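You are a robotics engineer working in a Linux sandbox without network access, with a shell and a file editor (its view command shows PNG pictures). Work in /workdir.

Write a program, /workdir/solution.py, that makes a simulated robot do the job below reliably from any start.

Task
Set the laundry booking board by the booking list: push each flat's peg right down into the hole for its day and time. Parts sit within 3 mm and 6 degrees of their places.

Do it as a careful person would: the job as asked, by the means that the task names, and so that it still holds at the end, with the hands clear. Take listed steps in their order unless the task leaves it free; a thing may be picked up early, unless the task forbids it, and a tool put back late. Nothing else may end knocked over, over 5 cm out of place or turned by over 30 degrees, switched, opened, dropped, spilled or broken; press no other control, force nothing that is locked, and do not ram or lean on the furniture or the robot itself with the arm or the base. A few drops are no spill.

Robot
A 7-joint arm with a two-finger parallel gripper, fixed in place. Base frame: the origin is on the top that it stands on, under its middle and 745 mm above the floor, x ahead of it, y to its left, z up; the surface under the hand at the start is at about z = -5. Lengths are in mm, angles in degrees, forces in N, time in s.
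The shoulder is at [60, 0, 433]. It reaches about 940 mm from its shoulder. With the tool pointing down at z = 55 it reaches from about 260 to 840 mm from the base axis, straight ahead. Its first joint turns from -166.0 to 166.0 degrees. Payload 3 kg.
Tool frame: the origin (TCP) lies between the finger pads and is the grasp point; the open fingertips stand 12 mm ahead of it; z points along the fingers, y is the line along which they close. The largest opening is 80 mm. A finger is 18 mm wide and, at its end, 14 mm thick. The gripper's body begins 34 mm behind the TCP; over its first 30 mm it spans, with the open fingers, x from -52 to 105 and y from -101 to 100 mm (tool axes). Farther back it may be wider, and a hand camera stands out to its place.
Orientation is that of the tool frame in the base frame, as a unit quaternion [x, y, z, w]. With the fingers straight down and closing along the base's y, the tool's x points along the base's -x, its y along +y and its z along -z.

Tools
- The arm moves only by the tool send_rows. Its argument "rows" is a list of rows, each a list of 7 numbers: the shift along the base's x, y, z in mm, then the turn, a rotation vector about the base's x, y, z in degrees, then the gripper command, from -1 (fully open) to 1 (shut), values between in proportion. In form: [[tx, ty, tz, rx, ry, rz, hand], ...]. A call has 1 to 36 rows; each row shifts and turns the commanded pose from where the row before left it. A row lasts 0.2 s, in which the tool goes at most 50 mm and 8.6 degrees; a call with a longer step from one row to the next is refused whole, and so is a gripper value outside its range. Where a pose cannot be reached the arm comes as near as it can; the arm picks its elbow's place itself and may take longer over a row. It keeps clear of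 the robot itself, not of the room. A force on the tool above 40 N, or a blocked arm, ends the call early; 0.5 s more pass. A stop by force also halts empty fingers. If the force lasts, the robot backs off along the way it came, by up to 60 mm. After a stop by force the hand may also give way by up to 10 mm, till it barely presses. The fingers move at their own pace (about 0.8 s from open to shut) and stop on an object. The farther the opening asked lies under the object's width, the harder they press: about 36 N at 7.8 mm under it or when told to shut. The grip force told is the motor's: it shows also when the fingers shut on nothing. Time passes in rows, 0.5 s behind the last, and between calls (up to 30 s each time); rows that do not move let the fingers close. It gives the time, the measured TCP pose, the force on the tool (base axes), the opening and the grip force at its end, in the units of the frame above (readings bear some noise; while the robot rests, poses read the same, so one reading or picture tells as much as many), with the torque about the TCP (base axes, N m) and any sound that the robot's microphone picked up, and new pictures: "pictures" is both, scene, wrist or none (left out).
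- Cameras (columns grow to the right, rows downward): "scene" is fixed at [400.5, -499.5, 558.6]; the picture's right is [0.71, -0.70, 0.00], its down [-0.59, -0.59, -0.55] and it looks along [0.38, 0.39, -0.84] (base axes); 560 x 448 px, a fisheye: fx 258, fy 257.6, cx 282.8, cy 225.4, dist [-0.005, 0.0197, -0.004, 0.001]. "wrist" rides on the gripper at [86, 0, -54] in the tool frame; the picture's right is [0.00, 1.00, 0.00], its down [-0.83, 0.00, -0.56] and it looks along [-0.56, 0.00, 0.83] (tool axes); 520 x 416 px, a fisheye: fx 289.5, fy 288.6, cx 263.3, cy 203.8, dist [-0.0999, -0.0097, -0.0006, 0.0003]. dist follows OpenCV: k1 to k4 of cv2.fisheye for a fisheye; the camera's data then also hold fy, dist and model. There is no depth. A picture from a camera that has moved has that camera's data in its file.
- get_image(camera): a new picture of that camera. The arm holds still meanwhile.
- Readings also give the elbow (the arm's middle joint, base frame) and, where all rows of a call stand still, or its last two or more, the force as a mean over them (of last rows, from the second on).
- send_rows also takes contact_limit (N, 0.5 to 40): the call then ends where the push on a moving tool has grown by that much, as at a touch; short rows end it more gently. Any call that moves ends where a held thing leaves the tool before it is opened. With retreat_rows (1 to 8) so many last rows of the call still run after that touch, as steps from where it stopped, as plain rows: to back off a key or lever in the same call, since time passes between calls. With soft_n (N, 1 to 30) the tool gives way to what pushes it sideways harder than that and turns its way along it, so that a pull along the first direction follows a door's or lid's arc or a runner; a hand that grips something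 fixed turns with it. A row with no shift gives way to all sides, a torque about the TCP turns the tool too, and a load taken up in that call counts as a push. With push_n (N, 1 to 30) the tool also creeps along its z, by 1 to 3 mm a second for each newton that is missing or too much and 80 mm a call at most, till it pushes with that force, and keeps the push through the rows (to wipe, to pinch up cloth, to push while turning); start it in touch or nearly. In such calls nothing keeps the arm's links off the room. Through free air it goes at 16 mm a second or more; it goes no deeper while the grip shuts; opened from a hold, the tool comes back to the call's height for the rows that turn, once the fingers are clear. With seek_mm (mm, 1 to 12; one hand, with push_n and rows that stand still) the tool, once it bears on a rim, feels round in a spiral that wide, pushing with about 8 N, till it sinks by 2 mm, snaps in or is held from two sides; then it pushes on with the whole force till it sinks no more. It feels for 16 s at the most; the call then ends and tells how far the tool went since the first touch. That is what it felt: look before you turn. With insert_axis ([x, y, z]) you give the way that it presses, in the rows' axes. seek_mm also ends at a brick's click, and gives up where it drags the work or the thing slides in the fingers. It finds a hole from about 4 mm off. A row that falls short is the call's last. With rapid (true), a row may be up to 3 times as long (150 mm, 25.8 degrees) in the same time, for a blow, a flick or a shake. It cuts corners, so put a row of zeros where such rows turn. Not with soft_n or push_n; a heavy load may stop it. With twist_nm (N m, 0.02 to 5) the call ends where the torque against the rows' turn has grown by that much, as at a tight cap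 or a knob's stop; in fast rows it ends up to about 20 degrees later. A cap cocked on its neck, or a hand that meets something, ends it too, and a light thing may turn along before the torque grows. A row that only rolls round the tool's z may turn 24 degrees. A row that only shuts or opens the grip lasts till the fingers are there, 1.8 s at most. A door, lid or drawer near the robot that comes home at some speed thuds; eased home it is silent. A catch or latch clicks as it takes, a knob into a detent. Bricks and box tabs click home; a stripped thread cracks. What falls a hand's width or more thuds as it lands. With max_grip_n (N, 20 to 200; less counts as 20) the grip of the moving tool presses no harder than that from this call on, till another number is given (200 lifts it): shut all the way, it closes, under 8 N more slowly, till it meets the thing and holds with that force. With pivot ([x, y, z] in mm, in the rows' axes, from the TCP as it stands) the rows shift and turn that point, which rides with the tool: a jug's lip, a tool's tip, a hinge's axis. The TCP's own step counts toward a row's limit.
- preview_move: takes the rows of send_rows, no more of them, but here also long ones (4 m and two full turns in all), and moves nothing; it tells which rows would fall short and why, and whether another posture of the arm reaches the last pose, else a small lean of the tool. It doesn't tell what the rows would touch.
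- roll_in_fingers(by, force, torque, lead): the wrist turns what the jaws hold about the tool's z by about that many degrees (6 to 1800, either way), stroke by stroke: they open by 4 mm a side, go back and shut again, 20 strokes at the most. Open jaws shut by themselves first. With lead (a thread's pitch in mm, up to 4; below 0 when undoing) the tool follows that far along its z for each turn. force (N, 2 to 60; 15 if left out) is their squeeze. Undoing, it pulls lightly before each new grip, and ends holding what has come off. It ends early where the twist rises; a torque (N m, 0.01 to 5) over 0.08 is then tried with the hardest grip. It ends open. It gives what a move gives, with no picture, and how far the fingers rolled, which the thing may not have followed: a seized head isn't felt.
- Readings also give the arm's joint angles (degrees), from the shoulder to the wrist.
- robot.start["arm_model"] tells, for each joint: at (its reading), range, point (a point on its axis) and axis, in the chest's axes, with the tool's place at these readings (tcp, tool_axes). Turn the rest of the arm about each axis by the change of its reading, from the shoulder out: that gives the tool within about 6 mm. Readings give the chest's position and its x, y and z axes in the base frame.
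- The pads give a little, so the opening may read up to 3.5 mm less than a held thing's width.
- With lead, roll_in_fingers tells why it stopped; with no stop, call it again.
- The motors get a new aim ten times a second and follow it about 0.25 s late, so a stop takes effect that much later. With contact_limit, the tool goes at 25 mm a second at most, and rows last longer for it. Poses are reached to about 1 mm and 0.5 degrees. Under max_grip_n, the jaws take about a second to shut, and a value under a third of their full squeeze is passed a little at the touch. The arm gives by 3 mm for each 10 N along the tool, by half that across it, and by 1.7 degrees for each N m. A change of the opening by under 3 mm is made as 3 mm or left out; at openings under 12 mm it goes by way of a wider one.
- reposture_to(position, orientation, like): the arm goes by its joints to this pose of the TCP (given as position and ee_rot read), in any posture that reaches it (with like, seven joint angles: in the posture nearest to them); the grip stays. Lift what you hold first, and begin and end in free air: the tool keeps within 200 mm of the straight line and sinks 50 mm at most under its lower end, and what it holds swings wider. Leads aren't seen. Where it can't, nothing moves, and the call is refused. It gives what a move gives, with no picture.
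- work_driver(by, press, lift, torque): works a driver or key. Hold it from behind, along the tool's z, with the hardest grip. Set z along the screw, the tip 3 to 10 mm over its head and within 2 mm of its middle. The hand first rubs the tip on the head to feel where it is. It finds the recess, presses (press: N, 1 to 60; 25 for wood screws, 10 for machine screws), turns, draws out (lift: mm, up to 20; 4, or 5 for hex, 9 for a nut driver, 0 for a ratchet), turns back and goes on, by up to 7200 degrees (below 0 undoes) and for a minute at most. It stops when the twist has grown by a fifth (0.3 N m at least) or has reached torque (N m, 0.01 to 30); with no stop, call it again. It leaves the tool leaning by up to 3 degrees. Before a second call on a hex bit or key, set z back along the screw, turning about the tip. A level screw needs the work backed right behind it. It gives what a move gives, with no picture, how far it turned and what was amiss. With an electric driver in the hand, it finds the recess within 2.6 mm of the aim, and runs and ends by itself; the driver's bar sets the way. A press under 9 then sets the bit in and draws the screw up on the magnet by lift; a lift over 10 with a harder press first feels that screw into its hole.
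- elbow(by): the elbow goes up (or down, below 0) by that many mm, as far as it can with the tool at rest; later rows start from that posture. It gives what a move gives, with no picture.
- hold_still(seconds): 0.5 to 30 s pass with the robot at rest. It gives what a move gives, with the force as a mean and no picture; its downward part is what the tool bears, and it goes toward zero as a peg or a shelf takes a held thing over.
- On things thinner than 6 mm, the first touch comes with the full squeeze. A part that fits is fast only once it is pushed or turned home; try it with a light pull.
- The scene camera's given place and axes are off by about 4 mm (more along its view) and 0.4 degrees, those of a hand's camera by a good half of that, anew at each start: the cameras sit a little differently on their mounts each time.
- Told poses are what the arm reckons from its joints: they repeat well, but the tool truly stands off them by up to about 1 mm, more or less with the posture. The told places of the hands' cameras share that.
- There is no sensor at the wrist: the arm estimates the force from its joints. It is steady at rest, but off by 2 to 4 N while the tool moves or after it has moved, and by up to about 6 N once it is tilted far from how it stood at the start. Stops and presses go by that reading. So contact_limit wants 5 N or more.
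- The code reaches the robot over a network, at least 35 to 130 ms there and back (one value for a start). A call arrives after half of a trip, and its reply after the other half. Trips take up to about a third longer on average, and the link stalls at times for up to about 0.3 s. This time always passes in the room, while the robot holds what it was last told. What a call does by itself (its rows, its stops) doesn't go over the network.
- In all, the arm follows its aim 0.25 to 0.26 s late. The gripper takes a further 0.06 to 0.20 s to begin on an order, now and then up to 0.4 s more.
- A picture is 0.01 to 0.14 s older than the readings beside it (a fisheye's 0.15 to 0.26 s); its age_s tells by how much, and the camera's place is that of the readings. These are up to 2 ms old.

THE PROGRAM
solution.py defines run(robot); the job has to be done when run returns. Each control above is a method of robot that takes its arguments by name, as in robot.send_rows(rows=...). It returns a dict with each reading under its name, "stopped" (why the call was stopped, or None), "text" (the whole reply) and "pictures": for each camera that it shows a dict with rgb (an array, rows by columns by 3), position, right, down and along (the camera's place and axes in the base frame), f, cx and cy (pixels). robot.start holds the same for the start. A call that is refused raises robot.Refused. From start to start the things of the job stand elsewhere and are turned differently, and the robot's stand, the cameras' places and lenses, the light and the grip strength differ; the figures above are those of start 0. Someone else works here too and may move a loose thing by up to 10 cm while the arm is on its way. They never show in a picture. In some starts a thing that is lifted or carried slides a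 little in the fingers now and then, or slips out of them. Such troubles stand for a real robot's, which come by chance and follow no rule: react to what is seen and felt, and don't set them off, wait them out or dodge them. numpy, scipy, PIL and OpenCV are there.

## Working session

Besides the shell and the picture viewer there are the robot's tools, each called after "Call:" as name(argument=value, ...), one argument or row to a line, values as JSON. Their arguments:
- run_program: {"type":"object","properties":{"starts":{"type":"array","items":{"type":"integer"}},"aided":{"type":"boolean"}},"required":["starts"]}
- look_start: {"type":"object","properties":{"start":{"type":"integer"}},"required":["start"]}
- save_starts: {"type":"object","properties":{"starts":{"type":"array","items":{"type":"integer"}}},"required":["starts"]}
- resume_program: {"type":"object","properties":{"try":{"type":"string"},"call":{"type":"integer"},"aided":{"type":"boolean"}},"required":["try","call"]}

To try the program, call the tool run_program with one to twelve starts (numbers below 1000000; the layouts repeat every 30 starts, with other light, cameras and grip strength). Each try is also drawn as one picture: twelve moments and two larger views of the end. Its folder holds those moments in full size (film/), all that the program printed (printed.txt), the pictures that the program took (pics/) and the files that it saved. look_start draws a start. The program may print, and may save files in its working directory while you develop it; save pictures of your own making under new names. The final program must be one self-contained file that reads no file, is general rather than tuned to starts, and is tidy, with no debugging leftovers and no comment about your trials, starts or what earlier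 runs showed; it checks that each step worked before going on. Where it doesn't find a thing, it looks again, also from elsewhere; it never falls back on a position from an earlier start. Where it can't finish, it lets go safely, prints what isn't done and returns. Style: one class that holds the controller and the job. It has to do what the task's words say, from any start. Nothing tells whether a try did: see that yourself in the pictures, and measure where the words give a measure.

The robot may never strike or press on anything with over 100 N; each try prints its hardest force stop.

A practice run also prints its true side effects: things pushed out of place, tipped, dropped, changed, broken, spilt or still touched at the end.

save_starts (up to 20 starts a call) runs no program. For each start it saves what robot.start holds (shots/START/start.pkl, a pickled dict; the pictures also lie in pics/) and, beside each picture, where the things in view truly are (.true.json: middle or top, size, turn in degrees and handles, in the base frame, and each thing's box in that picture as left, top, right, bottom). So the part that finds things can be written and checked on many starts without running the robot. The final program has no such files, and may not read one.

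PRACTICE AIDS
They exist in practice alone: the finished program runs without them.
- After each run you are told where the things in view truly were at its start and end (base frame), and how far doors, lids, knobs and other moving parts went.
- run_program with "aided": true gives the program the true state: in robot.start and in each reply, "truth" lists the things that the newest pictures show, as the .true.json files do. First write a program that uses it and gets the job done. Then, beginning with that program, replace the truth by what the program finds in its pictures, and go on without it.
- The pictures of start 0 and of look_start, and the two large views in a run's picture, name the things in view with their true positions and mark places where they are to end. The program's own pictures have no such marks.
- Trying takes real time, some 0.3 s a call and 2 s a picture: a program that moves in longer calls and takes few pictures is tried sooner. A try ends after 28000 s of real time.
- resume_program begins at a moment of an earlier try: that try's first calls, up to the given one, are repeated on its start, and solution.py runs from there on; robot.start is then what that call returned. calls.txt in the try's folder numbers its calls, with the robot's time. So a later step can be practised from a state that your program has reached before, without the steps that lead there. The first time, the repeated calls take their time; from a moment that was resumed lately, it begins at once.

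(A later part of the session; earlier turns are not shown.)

```bash
cd /workdir; cat src/24_things.py src/26_pegs.py
```

```text
# ---------------------------------------------------------------------------------------------- colours and outlines

def table_colour(view, board):
    image, valid = flatten(view, board, np.arange(-450, 450, 5.0), np.arange(-300, -120, 5.0))
    colours = image[valid]
    tint = np.log(colours + 10) - np.log(colours + 10).mean(1, keepdims=True)
    return np.median(colours[np.abs(tint - np.median(tint, 0)).max(1) < 0.05], 0)


def chroma(colours):
    """Colours as their two components of saturation, the noise of these, and their log lightness."""
    level = colours.mean(-1) + 0.06
    return colours @ TINTS[0] / level, colours @ TINTS[1] / level, 0.012 / level, np.log(level)


def tint_at(light, colour):
    """The direction of a material's hue and its saturation at a log lightness, and how unusual that lightness is."""
    hue, drift, saturation, _, lightness, shading = colour
    lighter = light - lightness
    angle = np.radians(hue + drift * lighter)
    return np.cos(angle), np.sin(angle), saturation * np.exp(-0.4 * np.maximum(lighter, -0.8)), lighter / shading


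def likeness(a, b, noise, light, colour):
    c, s, expected, unusual = tint_at(light, colour)
    along, across = colour[3] + noise, 0.02 + 0.025 * expected + noise
    off = ((a * c + b * s - expected) / along) ** 2 + ((b * c - a * s) / across) ** 2 + unusual ** 2
    return (1 + off / 5) ** -4 / (along * across * colour[5])


def unburnt(colours, burnt, colour):
    """Colours with their burnt-out channels raised to what a material would have given them."""
    c, s, expected, _ = tint_at(chroma(colours)[3], colour)
    tint = 1 + expected[:, None] * (np.outer(c, TINTS[0]) + np.outer(s, TINTS[1]))
    return np.where(burnt, ((colours + 0.06) / tint).max(1, keepdims=True) * tint - 0.06, colours)


def add_materials(view, grey):
    """Gives a view its colours in units of the table's and, for each material, a map of how likely it is."""
    view.colours = (view.rgb / grey).astype(np.float32)
    colours = blurred(view.colours, 0.6)
    burnt, seen = colours * grey > 247, chroma(colours)
    likely, some = np.array([likeness(*seen, colour) for colour in COLOURS.values()]), burnt.any(2)
    likely[:, some] = [likeness(*chroma(unburnt(colours[some], burnt[some], colour)), colour)
                       for colour in COLOURS.values()]
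    likely /= likely.sum(0)
    heads = likely[:len(FLATS)].sum(0)
    vivid = heads - likely[FLATS.index("white")] - likely[FLATS.index("black")]
    pen = cv2.getStructuringElement(cv2.MORPH_ELLIPSE, (7, 7))
    strokes = np.maximum(cv2.morphologyEx(np.log(view.colours.min(2) + 0.2), cv2.MORPH_TOPHAT, pen),
                         cv2.morphologyEx(np.log(view.colours.max(2) + 0.2), cv2.MORPH_BLACKHAT, pen))
    maps = [*likely[:WOOD], likely[WOOD:].sum(0), heads, vivid, 2 * strokes - 0.2, burnt.all(2)]
    view.materials = [np.uint8(255 * np.clip(layer, 0, 1) + 0.5) for layer in maps]
    return view


def share_of(view, material, spots):
    return sample(view.materials[material], spots) / np.float32(255)


def box_faces(pose, size):
    """A solid as rows of an outward normal and an offset."""
    normals = np.vstack([pose[:3, :3].T, -pose[:3, :3].T])
    extents = [size[0] / 2, size[1] / 2, size[2], size[0] / 2, size[1] / 2, 50]
    return np.column_stack([normals, normals @ pose[:3, 3] + extents])


def list_faces(pose):
    face = list_face(pose)
    return np.vstack([box_faces(pose, LIST_SIZE + [0, 8, 0]), [*face[:3, 2], face[:3, 2] @ face[:3, 3]]])


def in_sight(view, points, solids):
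    """Which points lie in the free part of the picture and behind none of the solids."""
    seen = sample(view.mask, pixels(view, points)) > 0.99
    for faces in solids:
        here = points @ faces[:, :3].T - faces[:, 3] + 0.7
        there = view.pose[:3, 3] @ faces[:, :3].T - faces[:, 3] + 0.7
        crossing = here / (here - there + 1e-9)
        enter, leave = np.where(here > 0, crossing, 0).max(-1), np.where(there > 0, crossing, 1).min(-1)
        seen &= (enter > leave) | ((here > 0) & (there > 0)).any(-1)
    return seen


def trace(view, outline, solids, reach):
    """Seeks the edges near an outline (points, tangents as long as their spacing, outward directions, materials).

    Returns, for the points in sight: the point, its normal in the picture, the edge's offset along that normal,
    how clear the edge is (0 to 1), the length that the point stands for, and the size of a pixel there.
    """
    points, tangents, outward, materials = (part[in_sight(view, outline[0], solids)] for part in outline)
    if not len(points):
        return None
    ray = points - view.pose[:3, 3]
    normals = np.cross(tangents, unit(ray))
    lengths = np.linalg.norm(normals, axis=1)
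    normals = unit(normals) * np.sign((normals * outward).sum(1))[:, None]
    pixel = np.linalg.norm(ray, axis=1) / view.focal[0]
    count = int(np.ceil(2 * reach / pixel.mean())) + 2
    steps = np.arange(-count - 4, count + 5) * 0.5
    start = pixels(view, points)
    spots = start[:, None] + steps[:, None] * (pixels(view, points + pixel[:, None] * normals) - start)[:, None]
    tone, share = np.sqrt(sample(view.colours, spots) + 0.02), np.zeros(spots.shape[:2])
    for material in set(materials):
        share[materials == material] = share_of(view, material, spots[materials == material])
    change = tone[:, 6:-2] - tone[:, 2:-6]
    contrast = np.linalg.norm(2.5 * change - 1.5 * change.mean(-1, keepdims=True), axis=-1)
    contrast /= tone[:, 4:-4].mean(-1) + 0.3
    crest = (contrast[:, 1:-1] >= contrast[:, :-2]) & (contrast[:, 1:-1] >= contrast[:, 2:])
    fitting = np.minimum(0.2 + 1.2 * np.sqrt(np.abs(share[:, :-8])), 1) * (1 - 0.3 * share[:, 8:])
    plain = np.where(materials == FLATS.index("white"), 0.16, 0.3)[:, None]
    clear = (np.minimum(contrast / plain, 1) * fitting)[:, 1:-1] * crest
    clear *= np.exp(-0.5 * (steps[5:-5] / (0.5 * count)) ** 2)
    rows, best = np.arange(len(points)), clear.argmax(1)
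    before, top, after = (contrast[rows, best + k] for k in range(3))
    offset = steps[best + 5] + 0.25 * np.clip((before - after) / np.minimum(before - 2 * top + after, -1e-9), -1, 1)
    unseen = share_of(view, BURNT, spots[:, count + 4]) * np.isin(materials, PALE) * (1 - clear[rows, best])
    return points, normals, offset * pixel, clear[rows, best], lengths * (1 - 0.8 * unseen), pixel


def fit_step(views, outline_from, solids, centre, freedom, reach, moved):
    """The shift and the turn about a centre that bring an outline onto the pictures' edges, and how well it lay.

    Together with the motion made before, each of the six is expected to be about as large as its freedom.
    """
    traces = [trace(view, outline_from(view.pose[:3, 3]), solids, reach) for view in views]
    if not any(traces):
        return np.zeros(6), SimpleNamespace(quality=0.0, length=0.0)
    points, normals, offsets, clear, lengths, pixel = (np.concatenate(part) for part in zip(*filter(None, traces)))
    rows = np.column_stack([normals, np.radians(np.cross(points - centre, normals))]) * freedom
    noise = 0.4 + 0.5 * pixel + 0.2 * reach
    motion = np.zeros(6)
    for _ in range(4):
        weights = clear * lengths / 3 / (noise ** 2 + (offsets - rows @ motion) ** 2)
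        pull = rows.T @ (weights * offsets) - moved / (freedom + 1e-9)
        motion = np.linalg.solve((rows.T * weights) @ rows + np.eye(6), pull)
    return motion * freedom, SimpleNamespace(quality=clear @ lengths / (lengths.sum() + 1e-9), length=lengths.sum())


# ---------------------------------------------------------------------------------------------- the blocks

def block_outline(pose, eye):
    parts = []
    for axis, side in itertools.product((0, 1), (1, -1)):
        outward, along = side * pose[:3, axis], pose[:3, 1 - axis]
        run = np.arange(6, BLOCK_SIZE[1 - axis] - 4, 6.0) - BLOCK_SIZE[1 - axis] / 2
        foot = pose[:3, 3] + outward * BLOCK_SIZE[axis] / 2
        height = 0 if (eye - foot) @ outward > 0 else BLOCK_SIZE[2]
        parts += [(foot + height * UP + distance * along, 6 * along, outward, WOOD) for distance in run]
    return [np.array(part) for part in zip(*parts)]


def fit_block(views, pose, solids, reaches):
    for reach in reaches:
        motion, match = fit_step(views, lambda eye: block_outline(pose, eye), solids + [box_faces(pose, BLOCK_SIZE)],
                                 pose[:3, 3], np.array([5, 5, 0, 0, 0, 3.0]), reach, np.zeros(6))
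        pose = make_pose(pose[:3, 3] + motion[:3], nudge(motion)[:3, :3] @ pose[:3, :3])
    return pose, match


def block_pattern(x, y):
    edge = np.maximum(np.abs(x) - BLOCK_SIZE[0] / 2, np.abs(y) - BLOCK_SIZE[1] / 2)
    inside, around = edge < 0, (edge > 0) & (edge < 24)
    return np.array([inside / inside.sum() - around / around.sum()])


def overhead(views, plane, xs, ys, solids, materials):
    """Maps of materials on a plane, as means over the pictures."""
    points = plane_points(plane, xs, ys)
    total, seen = np.zeros((len(materials),) + points.shape[:2], np.float32), np.zeros(points.shape[:2], np.float32)
    for view in views:
        ray = view.pose[:3, 3] - points
        nearness = 400 / np.maximum(np.linalg.norm(ray, axis=-1), 300)
        weight = in_sight(view, points, solids) * unit(ray)[..., 2] ** 2 * nearness
        spots = pixels(view, points)
        total += weight * np.array([share_of(view, material, spots) for material in materials])
        seen += weight
    return total / (seen + 0.02)


def spot_blocks(views, board, solids):
    """The poses of the peg blocks that the pictures show."""
    plane, xs, ys = shifted(board, BLOCK_SIZE[2] * UP), np.arange(-680, 680, 4.0), np.arange(-480, 400, 4.0)
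    wood, blocks = overhead(views, plane, xs, ys, solids, [WOOD]), []
    for _ in range(7):
        pose = shifted(best_match(wood, plane, xs, ys, block_pattern, 150, range(0, 180, 4))[1], -BLOCK_SIZE[2] * UP)
        taken = box_distance(plane_points(plane, xs, ys).reshape(-1, 3), pose, BLOCK_SIZE) < 10
        wood[taken.reshape(wood.shape)] = 0
        pose, match = fit_block(views, pose, solids, (8, 5, 3, 2, 2))
        if match.quality > 0.4:
            blocks.append(pose)
        if len(blocks) == BLOCK_COUNT:
            break
    return blocks


# ---------------------------------------------------------------------------------------------- the pegs

def peg_outline(peg, eye, number):
    """The outline of a peg's head and stem as seen from the eye."""
    axis, height = peg.axis, (eye - peg.place) @ peg.axis
    aside = eye - peg.place - height * axis + 1e-3 * cross_axes(axis)[0]
    u, w, away = unit(aside), np.cross(axis, unit(aside)), np.linalg.norm(aside)
    parts = []
    for radius, low, high, fillet, material in ((HEAD_RADIUS, -HEAD_HALF, HEAD_HALF, 1.2, number),
                                                (STEM_RADIUS, -HEAD_HALF - STEM_LENGTH, -HEAD_HALF, 2.5, BRASS)):
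        count = int(2 * radius)
        angles = (np.arange(count)[:, None] + 0.5) * 2 * np.pi / count
        radial, round_it = np.cos(angles) * u + np.sin(angles) * w, np.cos(angles) * w - np.sin(angles) * u
        facing = away * np.cos(angles[:, 0]) > radius
        for end, way in ((low, -1), (high, 1))[:1 if material == BRASS else 2]:
            edge = facing != (way * (height - end) > 0)
            core = peg.place + (end - way * fillet) * axis + (radius - fillet) * radial[edge]
            normals = unit(np.cross(round_it[edge], core - eye))
            normals *= np.sign((normals * (radial[edge] + way * axis)).sum(1))[:, None]
            tangents = round_it[edge] * 2 * np.pi * radius / count
            parts.append((core + fillet * normals, tangents, normals, np.full(edge.sum(), material)))
        if away > radius:
            run = np.linspace(low + 2, high - 2.5, 6)[:, None]
            for way in (-1, 1):
                normal = radius / away * u + way * np.sqrt(1 - (radius / away) ** 2) * w
                parts.append((peg.place + run * axis + radius * normal, np.tile(axis * (high - low) / 6, (6, 1)),
                              np.tile(normal, (6, 1)), np.full(6, material)))
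    outline = [np.concatenate(part) for part in zip(*parts)]
    toward = outline[0] + np.arange(2, 36, 3.0)[:, None, None] * unit(eye - outline[0])
    free = peg_distance(toward.reshape(-1, 3), peg).reshape(len(toward), -1).min(0) > -1.2
    return [part[free] for part in outline]


def digit_contrast(view, peg, solids):
    """How much lighter (above 0) or darker the print on a peg's top is than its rim; None if it is not in sight."""
    top = peg.place + HEAD_HALF * peg.axis
    points = np.vstack([circle(top, peg.axis, radius, 24) for radius in (11.2, 1.5, 3.5, 5.5, 7.5)])
    if unit(view.pose[:3, 3] - top) @ peg.axis < 0.55 or in_sight(view, points, solids).mean() < 0.9:
        return None
    light = np.log(sample(view.colours, pixels(view, points)).mean(1) + 0.15)
    low, high = np.percentile(light[24:], [6, 94])
    return (high - low) * np.sign(high + low - 2 * np.median(light[:24]))


def fit_peg(views, peg, number, solids, freedom, reaches):
    """A peg brought onto the pictures; it carries how well it lies there and how much of it they bear out."""
    moved = np.zeros(6)
    for reach in reaches:
        motion, match = fit_step(views, lambda eye: peg_outline(peg, eye, number), solids,
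                                 peg.place, np.array(freedom), reach, moved)
        peg, moved = make_peg(peg.place + motion[:3], nudge(motion)[:3, :3] @ peg.axis), moved + motion
    digits = [value for value in (digit_contrast(view, peg, solids) for view in views) if value is not None]
    printed = sum(min(50 * abs(value), 35) - 15 for value in digits)
    peg.quality, peg.length, peg.digit = match.quality, match.length, np.mean(digits or [0])
    peg.evidence = ((match.quality - 0.4) * match.length + printed) / max(len(views), 1)
    return peg


def head_shares(views, peg, solids):
    """How well the colour of a peg's head, and of its digit, goes with each flat."""
    radial = circle(np.zeros(3), peg.axis, 1.0, 24)
    points = np.vstack([peg.place + radius * radial + height * peg.axis
                        for radius, height in ((11, HEAD_HALF), (10.5, -HEAD_HALF), (13, -5), (13, 0), (13, 5))])
    normals = np.vstack([0 * radial + peg.axis, 0 * radial - peg.axis, radial, radial, radial])
    lit = np.repeat([1, max(-peg.axis[2], 0.1), 1, 1, 1], len(radial))  # the underside is in shade unless it is up
    total = np.full(len(FLATS), 1e-6)
    for view in views:
        toward = unit(view.pose[:3, 3] - points)
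        stem = np.min([peg_distance(points + run * toward, peg) for run in (6, 12, 18, 24)], 0) < 1.5
        weight = np.maximum((toward * normals).sum(1) - 0.35, 0) * in_sight(view, points, solids) * ~stem * lit
        spots = pixels(view, points)
        weight *= 1 - 0.9 * share_of(view, BURNT, spots)
        shares = np.array([share_of(view, number, spots) for number in range(len(FLATS))])
        total += shares / (shares.sum(0) + 0.03) @ weight / np.linalg.norm(view.pose[:3, 3] - peg.place)
    total *= np.where(peg.digit * np.array([-1 if flat in DARK_DIGITS else 1 for flat in FLATS]) < -0.3, 0.3, 1)
    return total / total.sum()


def views_of(views, place, most=4):
    """The pictures that show a place best."""
    def coarseness(view):
        ray = view.pose[:3, 3] - place
        return np.linalg.norm(ray) / unit(ray)[2]

    return sorted((view for view in views if in_sight(view, place[None], [])[0]), key=coarseness)[:most]


def blob_kernel(inner, outer, step):
    radius = np.hypot(*np.meshgrid(*[np.arange(-10, 11) * step] * 2))
    disc, around = radius < inner, (radius > outer) & (radius < outer + 7)
    return (disc / disc.sum() - around / around.sum()).astype(np.float32)


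def peg_marks(views, plane, xs, ys, solids, grounds):
    """Places that look like a head or a stem, best first: (score, point of the ground, a lying head's offset)."""
    step, points = xs[1] - xs[0], plane_points(plane, xs, ys)
    heads, stems = np.zeros((2,) + grounds.shape, np.float32)
    bare, raised = grounds == 0, grounds > 0
    for height, where in ((15, bare), (29, bare), (42, bare | raised), (51, raised), (73, raised)):
        vivid, strokes, brass = overhead(views, shifted(plane, height * UP), xs, ys, solids, [VIVID, STROKES, BRASS])
        colour, digit, metal = (np.maximum(cv2.filter2D(layer, -1, blob_kernel(inner, outer, step)), 0) * where
                                for layer, inner, outer in ((vivid, 12, 17), (strokes, 8, 15), (brass, 7, 14)))
        heads, stems = np.maximum(heads, 0.7 * colour + 1.5 * digit), np.maximum(stems, 1.3 * metal)
    marks = []
    for score, offset in ((heads, 0), (stems, HEAD_HALF + STEM_LENGTH / 2)):
        score = score * np.where(grounds == BOARD_SIZE[2], 0.6, 1).astype(np.float32)
        crests = (score == cv2.dilate(score, np.ones((9, 9), np.uint8))) & (score > 0.12)
        marks += zip(score[crests], points[crests] + grounds[crests][:, None] * UP, itertools.repeat(offset))
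    return sorted(marks, key=lambda mark: -mark[0])


def freedom_of(peg):
    return STANDING if abs(peg.axis[2]) > 0.9999 else LYING if abs(peg.axis[2]) < 1e-6 else LOOSE


def distinct(pegs):
    """Of fitted pegs that overlap, only the one that the pictures bear out best."""
    kept = []
    for peg in sorted(pegs, key=lambda peg: -peg.evidence):
        core = peg.place - np.outer([-5, 5, 15, 26], peg.axis)
        if all(peg_distance(core, other).min() >= 4 for other in kept):
            kept.append(peg)
    return kept
```

```bash
cd /workdir; cat src/28_grasps.py src/30_class.py src/50_see.py
```

```text
# ---------------------------------------------------------------------------------------------- grasps

def is_square(load):
    """Whether a held peg lies flat against the pads."""
    return abs(load.axis[1]) < 0.05


def hang_of(load):
    """The tool's tilt at which a held peg is upright."""
    return np.degrees(np.arctan2(load.axis[0], -load.axis[2])) if abs(load.axis[1]) < 0.98 else -90.0


def rest_pose(load, yaw, lean):
    """The tool's pose that sets a held peg on the origin, leaning that far from the upright."""
    axes = tool_axes(yaw, hang_of(load) + lean)
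    lowest = (peg_points(load, 36) @ axes[2]).min()
    return make_pose(-lowest * UP - axes @ load.place * [1, 1, 0], axes)


def ways_down(load, opening):
    """How a held peg can be set on flat ground, best first; each further grasp that it will need costs 100."""
    leans = [(side * (90 + off), 200 + abs(off)) for side in (1, -1) for off in (0, 5, 10, -5, -10)]
    ways, hand = [], hand_points(opening)
    for lean, cost in leans + ([(0, 100), (180, 300)] if is_square(load) else []):
        pose = rest_pose(load, 0, lean)
        gap = (hand @ pose[2, :3]).min() + pose[2, 3]
        if gap > 1.5:
            ways.append(SimpleNamespace(lean=lean, cost=cost + 30 / gap))
    return sorted(ways, key=lambda way: way.cost)


def fits_hole(load):
    return is_square(load) and abs(hang_of(load)) < 22 and -4 < load.place[2] < 14


def work_left(load, width):
    """The cost of going on with a peg that is held so; None if it could be neither pushed in nor set down."""
    if fits_hole(load):
        return 0.6 * abs(hang_of(load))
    return next((way.cost for way in ways_down(load, width + 12)), None)


def grip_pose(peg, yaw, tilt, along, off):
    """The tool's pose that far along a peg's axis from the middle of its head, and drawn back off the axis."""
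    axes = tool_axes(yaw, tilt)
    back = axes[:, 2] @ peg.axis * peg.axis - axes[:, 2]
    return make_pose(peg.place + along * peg.axis + off * unit(back) * (np.linalg.norm(back) > 0.05), axes)


def square_grasps(peg):
    """The grasps with the pads flat on a peg's head or stem; their cost tells how much is left to do after them.

    Each kind is a width with the tool's yaws, its tilts, its places along the peg and its distances off the axis.
    """
    head, stem, all_round = 2 * HEAD_RADIUS, 2 * STEM_RADIUS, np.arange(0, 360, 7.5)
    if peg.axis[2] > 0.97:
        kinds = [(head, all_round, (0, 12, -12, 20, -20, 28, -32, 36, 50), (5, 9, 12.5, 15), (0,)),
                 (head, all_round, (STRETCH_TILT,), (7,), (5, 8, 10))]
    elif peg.axis[2] < -0.97:
        kinds = [(stem, all_round, (0, 15, -15, 30, -27, -36, 45), (-27, -32), (0,)),
                 (stem, all_round, (56, 62), (-28,), (4, 6)), (head, all_round, (-34, 52), (-9,), (3,)),
                 (stem, all_round, (STRETCH_TILT,), (-29,), (5, 8, 10))]
    else:
        sides = bearing(peg.axis) + np.array([0, 180])
        kinds = [(head, sides, (0, 12, -12, 25, -25, -32, -36, 38, 47, 51, 55), (0, 4, -4), (0, 4, 6, 8)),
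                 (stem, sides, (0, 12, -12, 25), (-23, -28), (4, 7)),
                 (stem, sides[:1], (STRETCH_TILT,), (-28, -33, -37), (5,)),
                 (head, sides[1:], (STRETCH_TILT,), (9, 14), (5,))]
    grasps = []
    for width, yaws, *choices in kinds:
        for tilt, along, off in itertools.product(*choices):
            for k, yaw in enumerate(yaws):
                grip = grip_pose(peg, yaw, tilt, along, off)
                load = carried(np.linalg.inv(grip), peg)
                if k == 0 or len(yaws) == 2:
                    left = work_left(load, width)
                if left is not None and peg_distance(finger_points(width + 5), load).min() > 1.5:
                    cost = left + 0.15 * (off ** 2 + (along - (2 if width == head else -23)) ** 2)
                    grasps.append(SimpleNamespace(grip=grip, load=load, width=width, cost=cost))
    return grasps


def skew_grasps(peg):
    """Grasps of a lying peg by its ends or its rims, which serve to lift it out of a tight place."""
    heights = np.linspace(-HEAD_HALF - STEM_LENGTH, HEAD_HALF, 43)
    radii = np.where(heights >= -HEAD_HALF, HEAD_RADIUS, STEM_RADIUS)[:, None]
    side, grasps = np.cross(UP, peg.axis), []
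    middle = peg.place + heights[:, None] * peg.axis
    contour = np.vstack([middle + radii * side, middle - radii * side]
                        + [middle[k] + np.linspace(-1, 1, 15)[:, None] * radii[k] * side for k in (0, -1)])
    ways = [*itertools.product(np.arange(0, 360, 7.5), (0, 14, -14, 25, STRETCH_TILT), (0, -4, -8, -11, -15)),
            *itertools.product(np.arange(-37.5, 38, 7.5), (STRETCH_TILT,), (-22, -28, -33, -37)),
            *itertools.product(np.arange(150, 211, 7.5), (STRETCH_TILT,), (5, 10))]
    for turn, tilt, along in ways:
        grip = grip_pose(peg, bearing(peg.axis) + turn, tilt, along, 0)
        grip[2, 3] += 6
        x, y, z = to_local(grip, contour).T
        between_pads = (np.abs(x) < 8) & (z < 12)
        x, y = x[between_pads], y[between_pads]
        width, one, other = np.ptp(y), x[y > y.max() - 1.5], x[y < y.min() + 1.5]
        slant = max(one.min() - other.max(), other.min() - one.max(), 0) / width
        if turn % 180 and slant < 0.35:
            grip = shifted(grip, grip[:3, 1] * (y.max() + y.min()) / 2)
            off_pads = max(abs(one.mean()), abs(other.mean()))
            cost = 235 + 60 * slant + 0.2 * abs(tilt) + 1.5 * off_pads + 0.6 * abs(along + 5)
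            grasps.append(SimpleNamespace(grip=grip, load=carried(np.linalg.inv(grip), peg), width=width, cost=cost))
    return grasps


class BookingJob:
    """The robot's controller, what it knows of the table, and the job."""

    def __init__(self, robot):
        self.robot, self.state = robot, robot.start
        self.random = np.random.default_rng(0)
        self.fingers = -1.0               # the gripper's last command
        self.load = None                  # the peg in the fingers, in the tool's frame
        self.grasp = None                 # how and where it was taken
        self.in_doubt = True              # whether something on the table is not where it was thought to be
        self.grey = None                  # the table's colour in the hand camera
        self.table_z = -2.5               # rough until the board has been measured
        self.unknown = LIST_SIZE[2] + 10  # the height up to which things may stand that are not known yet
        self.mount = np.linalg.inv(self.pose) @ camera_pose(self.state["pictures"]["wrist"])  # the camera on the tool
        self.board = self.list = self.map = self.off_table = None
        self.blocks, self.pegs, self.holes, self.views = [], {}, {}, []
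        self.surveys = 0
        self.failures = dict.fromkeys(FLATS, 0)

    # ------------------------------------------------------------------------------------------ seeing

    def picture(self):
        picture = self.robot.get_image(camera="wrist")["pictures"]["wrist"]
        view = make_view(picture, self.pose, self.opening, self.mount)
        return view if self.grey is None else add_materials(view, self.grey)

    def look_over(self, spots, distance):
        """Pictures of points of the table, given in the board's frame."""
        views = (self.look_at(to_world(self.board, [x, y, 0]), distance) for x, y in spots)
        return [view for view in views if view is not None]

    def find_board(self, views=()):
        """Finds the board roughly, looking about until a picture from above bears it out."""
        guesses = sorted((spot_board(view, self.table_z) for view in views), key=lambda guess: -guess[0])
        targets = [pose[:3, 3] for _, pose in guesses] or [self.board[:3, 3]]
        targets += [480 * heading(angle) for angle in (0, 50, 100, -50, -100)]
        for target in targets:
            for _ in range(3):
                view = self.look_at(target * [1, 1, 0] + (self.table_z + BOARD_SIZE[2]) * UP, 430)
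                value, pose = (0, None) if view is None else spot_board(view, self.table_z)
                if value < 0.3:
                    break
                above, target = np.linalg.norm((pose[:3, 3] - target)[:2]) < 120, pose[:3, 3]
                board, _, count = fit_board([view], pose, self.mount, 12)
                if above and count + len(self.seated()) >= 18 and count >= 8:
                    self.board = board
                    return view
        raise RuntimeError("the board was not found")

    def find_list(self):
        """Finds the list, and returns the picture that shows it."""
        face_on = bearing(self.board[:3, 0]) - 90
        for x, distance, tilt in ((0, 390, -15), (0, 470, 0), (120, 400, -15), (-120, 400, -15)):
            view = self.look_at(to_world(self.board, [x, 225, 130]), distance, tilt, face_on, weight=1)
            pose = None if view is None else spot_list(view, self.board)
            if pose is not None:
                self.list = pose
                return view
        raise RuntimeError("the list was not found")

    def calibrate(self, views):
        """Measures the board, the table's height and the camera's seat on the holes. Returns the close pictures."""
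        yaw, close = bearing(self.board[:3, 0]), []
        for distance in (220, 260):
            for tilt, turn in ((0, -90), (45, 90), (0, 90), (45, -90)):
                close.append(self.look_at(to_world(self.board, [20, -15, BOARD_SIZE[2]]), distance, tilt, yaw + turn))
            close = [view for view in close if view is not None]
            for reach in (12, 6, 3):
                self.board, self.mount, count = fit_board(views + close, self.board, self.mount, reach, whole=True)
                for view in views + close:
                    view.pose = view.tool @ self.mount
            self.list[2, 3] = self.table_z = self.board[2, 3]
            if count > 70:
                return close
        raise RuntimeError("the board's holes could not be measured")

    def read_list(self, view, board_views):
        """Reads each flat's day and time, as the board's headings that its words look like."""
        total, yaw = np.zeros((len(FLATS), len(DAYS) + len(TIMES))), bearing(self.board[:3, 0])
        for x, distance, tilt in ((-90, 300, -15), (90, 300, 5), (-40, 350, 10), (0, 260, -15), (None, None, None)):
            shapes, pose = headings(board_views, self.board), None if view is None else fit_list(view, self.list)
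            if shapes is not None and pose is not None:
                self.list = pose
                total += list_matches(view, pose, shapes)
                days, times = total[:, :len(DAYS)], total[:, len(DAYS):]
                holes = days.argmax(1) * len(TIMES) + times.argmax(1)
                lead = min(np.diff(np.sort(part, 1)[:, -2:]).min() for part in (days, times))
                if lead > 0.1 and min(days.max(1).min(), times.max(1).min()) > 0.6 and len(set(holes)) == len(FLATS):
                    self.holes = dict(zip(FLATS, holes))
                    return
            if x is not None:
                again = self.look_at(to_world(self.board, [x - 40, 20, BOARD_SIZE[2]]), distance - 60)
                board_views = board_views + ([] if again is None else [again])
                view = self.look_at(to_world(list_face(self.list), [x, 135, 0]), distance, tilt, yaw - 90, weight=1)
        raise RuntimeError("the list could not be read")

    def map_table(self, views):
        """Maps the table near the job's things, as the distance to its edge."""
        points, step = plane_points(self.board, MAP_X, MAP_Y).reshape(-1, 3), MAP_X[1] - MAP_X[0]
        maps = overhead(views, self.board, MAP_X, MAP_Y, self.solids, [TABLE, FLATS.index("white")])
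        near = np.min([box_distance(points, pose, size) for pose, size in self.boxes + [(self.list, LIST_SIZE)]], 0)
        near = near.reshape(maps[0].shape)
        table = np.uint8(((maps.sum(0) > 0.5) & (near < 330)) | (near < 40))
        table = cv2.morphologyEx(table, cv2.MORPH_CLOSE, cv2.getStructuringElement(cv2.MORPH_ELLIPSE, (17, 17)))
        parts = cv2.connectedComponents(table)[1]
        table = np.uint8(parts == parts.flat[near.argmin()])
        beyond, within = (cv2.distanceTransform(part, cv2.DIST_L2, 5) for part in (1 - table, table))
        self.map, self.off_table = self.board, step * (beyond - within)

    def hole_at(self, place):
        """The number of the board's hole over which a place lies, or None."""
        offsets = np.linalg.norm((to_world(self.board, HOLES) - place)[:, :2], axis=1)
        return offsets.argmin() if offsets.min() < 8 else None

    def peg_in_hole(self, views, hole, number):
        """A peg that is right down in a hole of the board; that the hole does not show speaks for it."""
        peg = make_peg(to_world(self.board, HOLES[hole] + HEAD_HALF * UP), UP)
        peg = fit_peg(views, peg, number, self.solids, IN_HOLE, (2, 1.5))
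        shown = sum(hole in spot_holes(view, self.board, 3)[0] for view in views)
        peg.evidence += -40 if shown > 0.4 * len(views) else 20
        return peg

    def refit(self, views, peg, number, reaches):
        """A peg that rests as it is known to, brought onto the pictures."""
        hole = self.hole_at(peg.place)
        if hole is not None and peg.axis[2] > 0.99 and peg.place[2] < self.table_z + BOARD_SIZE[2] + 2 * HEAD_HALF:
            return self.peg_in_hole(views, hole, number)
        return fit_peg(views, peg, number, self.solids, freedom_of(peg), reaches)

    def resting_peg(self, views, spot, offset, number):
        """The best of the ways in which a peg may rest at a spot, a lying one's head that far off it."""
        solids, ground, hole = self.solids, max(self.ground(spot[None])[0], 0), self.hole_at(spot)
        foot = spot * [1, 1, 0] + (self.table_z + ground) * UP

        def best(pegs, freedom, reaches):
            pegs = [fit_peg(views, peg, number, solids, freedom, reaches) for peg in pegs]
            for peg in pegs:
                sunk = -self.distances(peg_points(peg)[:24], FLATS).min()
                peg.evidence -= 5 * max(sunk - 2, 0)
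            return max(pegs, key=lambda peg: peg.evidence)

        in_block = [(HEAD_HALF, UP)] if ground == BLOCK_SIZE[2] else []
        ways = [(HEAD_HALF + STEM_LENGTH, UP), (HEAD_HALF, -UP)] + in_block
        standing = best([make_peg(foot + height * UP, axis) for height, axis in ways], STANDING, (6, 4, 2, 2))
        lying = best([make_peg(foot + HEAD_RADIUS * UP + offset * heading(yaw), heading(yaw))
                      for yaw in range(0, 360, 30)], LYING, (5, 3))
        in_board = [] if hole is None else [self.peg_in_hole(views, hole, number)]
        found = max([standing, best([lying], LYING, (3, 2, 2))] + in_board, key=lambda peg: peg.evidence)
        if len(views) < 2 or found.evidence > 50:
            return found
        leaning = best([make_peg(foot + 25 * UP + (0.8 * offset - 5) * heading(yaw), UP + 1.2 * heading(yaw))
                        for yaw in range(0, 360, 45)], LOOSE, (6, 3))
        loose = best([leaning, found], LOOSE, (3, 2, 2, 2))
        tilted = 12 < angle_between(loose.axis, UP) % 90 < 78
        return loose if tilted and loose.evidence > found.evidence + 7 else found

    def find_pegs(self, views):
        """Finds the pegs in the pictures, and tells them apart by their colours."""
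        xs, ys = np.arange(MAP_X[0], MAP_X[-1], 2.5)[60:-60], np.arange(MAP_Y[0], MAP_Y[-1], 2.5)[80:-80]
        grounds = self.ground(plane_points(self.board, xs, ys).reshape(-1, 3)).reshape(len(ys), len(xs))
        booked = [(flat, make_peg(self.seat(flat), UP)) for flat in FLATS if flat not in self.seated()]
        pool = [self.refit(views_of(views, peg.place), peg, FLATS.index(flat), (3, 2, 2))
                for flat, peg in list(self.pegs.items()) + booked]
        solids, tries = self.solids, 0
        for _, spot, offset in peg_marks(views, self.board, xs, ys, solids, grounds):
            sure = [peg for peg in pool if peg.evidence > 38]
            if tries >= 30 or len(distinct(sure)) >= len(FLATS):
                break
            if not any(peg_distance(spot + np.outer([10, 20, 30], UP), peg).min() < 4 for peg in sure):
                pool.append(self.resting_peg(views_of(views, spot + 20 * UP), spot, offset, ANY_HEAD))
                tries += 1
        pool = distinct([peg for peg in pool if peg.evidence > 8])
        worth = np.zeros((len(pool), len(FLATS)))
        for row, peg in enumerate(pool):
            shares = head_shares(views_of(views, peg.place), peg, solids)
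            worth[row] = min(peg.evidence, 45) + 12 * np.log(shares + 0.01)
        self.pegs = {}
        for row, number in zip(*linear_sum_assignment(np.maximum(worth, 0), maximize=True)):
            if worth[row, number] > 10:
                peg, showing = pool[row], views_of(views, pool[row].place)
                fits = self.refit(showing, peg, number, (3, 2, 2)), self.resting_peg(showing, peg.place, 0, number)
                self.pegs[FLATS[number]] = max(fits, key=lambda fit: fit.evidence)

    def survey(self, thorough=False):
        """Looks over the table, from other places each time, and finds everything on it anew."""
        spots = np.array(SURVEY + (FAR_SURVEY if thorough else []), float)
        if self.surveys:
            spots += self.random.uniform(-45, 45, spots.shape)
        self.surveys, self.views = self.surveys + 1, []
        if to_local(self.board, self.pose[:3, 3])[0] > 0:
            spots = spots * [-1, 1]
        self.views = self.look_over(spots, 320 if thorough else 370) + self.look_over([(30, -20)], 370)
        board, _, count = fit_board(views_of(self.views, self.board[:3, 3]), self.board, self.mount, 5)
        if count < 14 or np.abs(to_local(board, to_world(self.board, HOLES)) - HOLES).max() > 2:
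            seated = self.seated()
            self.views += [self.find_board()] + self.look_over([(-40, -20), (100, -20)], 260)
            for reach in (6, 3):
                self.board = fit_board(self.views[-3:], self.board, self.mount, reach)[0]
            self.pegs.update({flat: make_peg(self.seat(flat), UP) for flat in seated})
        if sum(len(spot_discs(view, self.list, 4)[0]) for view in self.views) < 10:
            self.find_list()
        self.blocks = spot_blocks(self.views, self.board, self.solids[:1] + self.solids[-1:])
        self.unknown = 0.0
        self.map_table(self.views)
        self.find_pegs(self.views)

    def confirm(self, flat, view):
        """Finds a peg again in a close picture, at or near its known place; one that is not there is forgotten."""
        number, known = FLATS.index(flat), self.pegs.pop(flat)
        views = [view] + (views_of(self.views, known.place, 3) if freedom_of(known) == LOOSE else [])
        peg = self.refit(views, known, number, (5, 3, 2, 1.5))
        if peg.quality < 0.62:
            peg = max(peg, self.resting_peg(views, known.place, 0, number),
                      key=lambda peg: peg.evidence - 8 * (peg.axis @ known.axis < 0.9))
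        shares = head_shares([view], peg, self.solids)
        if peg.evidence < 10 or shares[number] < 0.2 * shares.max():
            self.in_doubt = True
            return False
        self.pegs[flat] = peg
        return True

    def check_load(self, flat, freedom):
        """Measures how the peg sits in the fingers. Returns the picture with it blanked out; None if it is gone."""
        if not self.holds_something():
            self.set_opening(0)
        if not self.holds_something():
            self.load, self.in_doubt = None, True
            return None
        view, load, number = self.picture(), self.load, FLATS.index(flat)
        own = changed(view, pose=self.mount, mask=np.ones_like(view.mask))
        best = fit_peg([own], load, number, [], freedom, (2.5, 1.5, 1, 1))
        end_on = abs(unit(load.place - self.mount[:3, 3]) @ load.axis) > 0.9
        if not end_on and (best.quality < 0.5 or abs(best.place[0] - load.place[0]) > 2.5):
            best.evidence += 4 if best.quality < 0.5 else -4
            for turn, dx, dz in itertools.product((0, -18, 18), (0, -5, 5), (0, -5, 5)):
                guess = make_peg(load.place + [dx, 0, dz], nudge([0, 0, 0, 0, turn, 0])[:3, :3] @ load.axis)
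                peg = fit_peg([own], guess, number, [], SLIPPED, (4, 3, 2, 1.2, 1, 1))
                best = peg if peg.quality > 0.55 and peg.evidence > best.evidence + 1 else best
        if best.quality > 0.4 and is_square(load):
            self.load = best
        hull = cv2.convexHull(np.int32(pixels(own, peg_points(self.load))))
        view.mask = cv2.erode(cv2.fillConvexPoly(view.mask, hull, 0), np.ones((5, 5), np.uint8))
        return view
```

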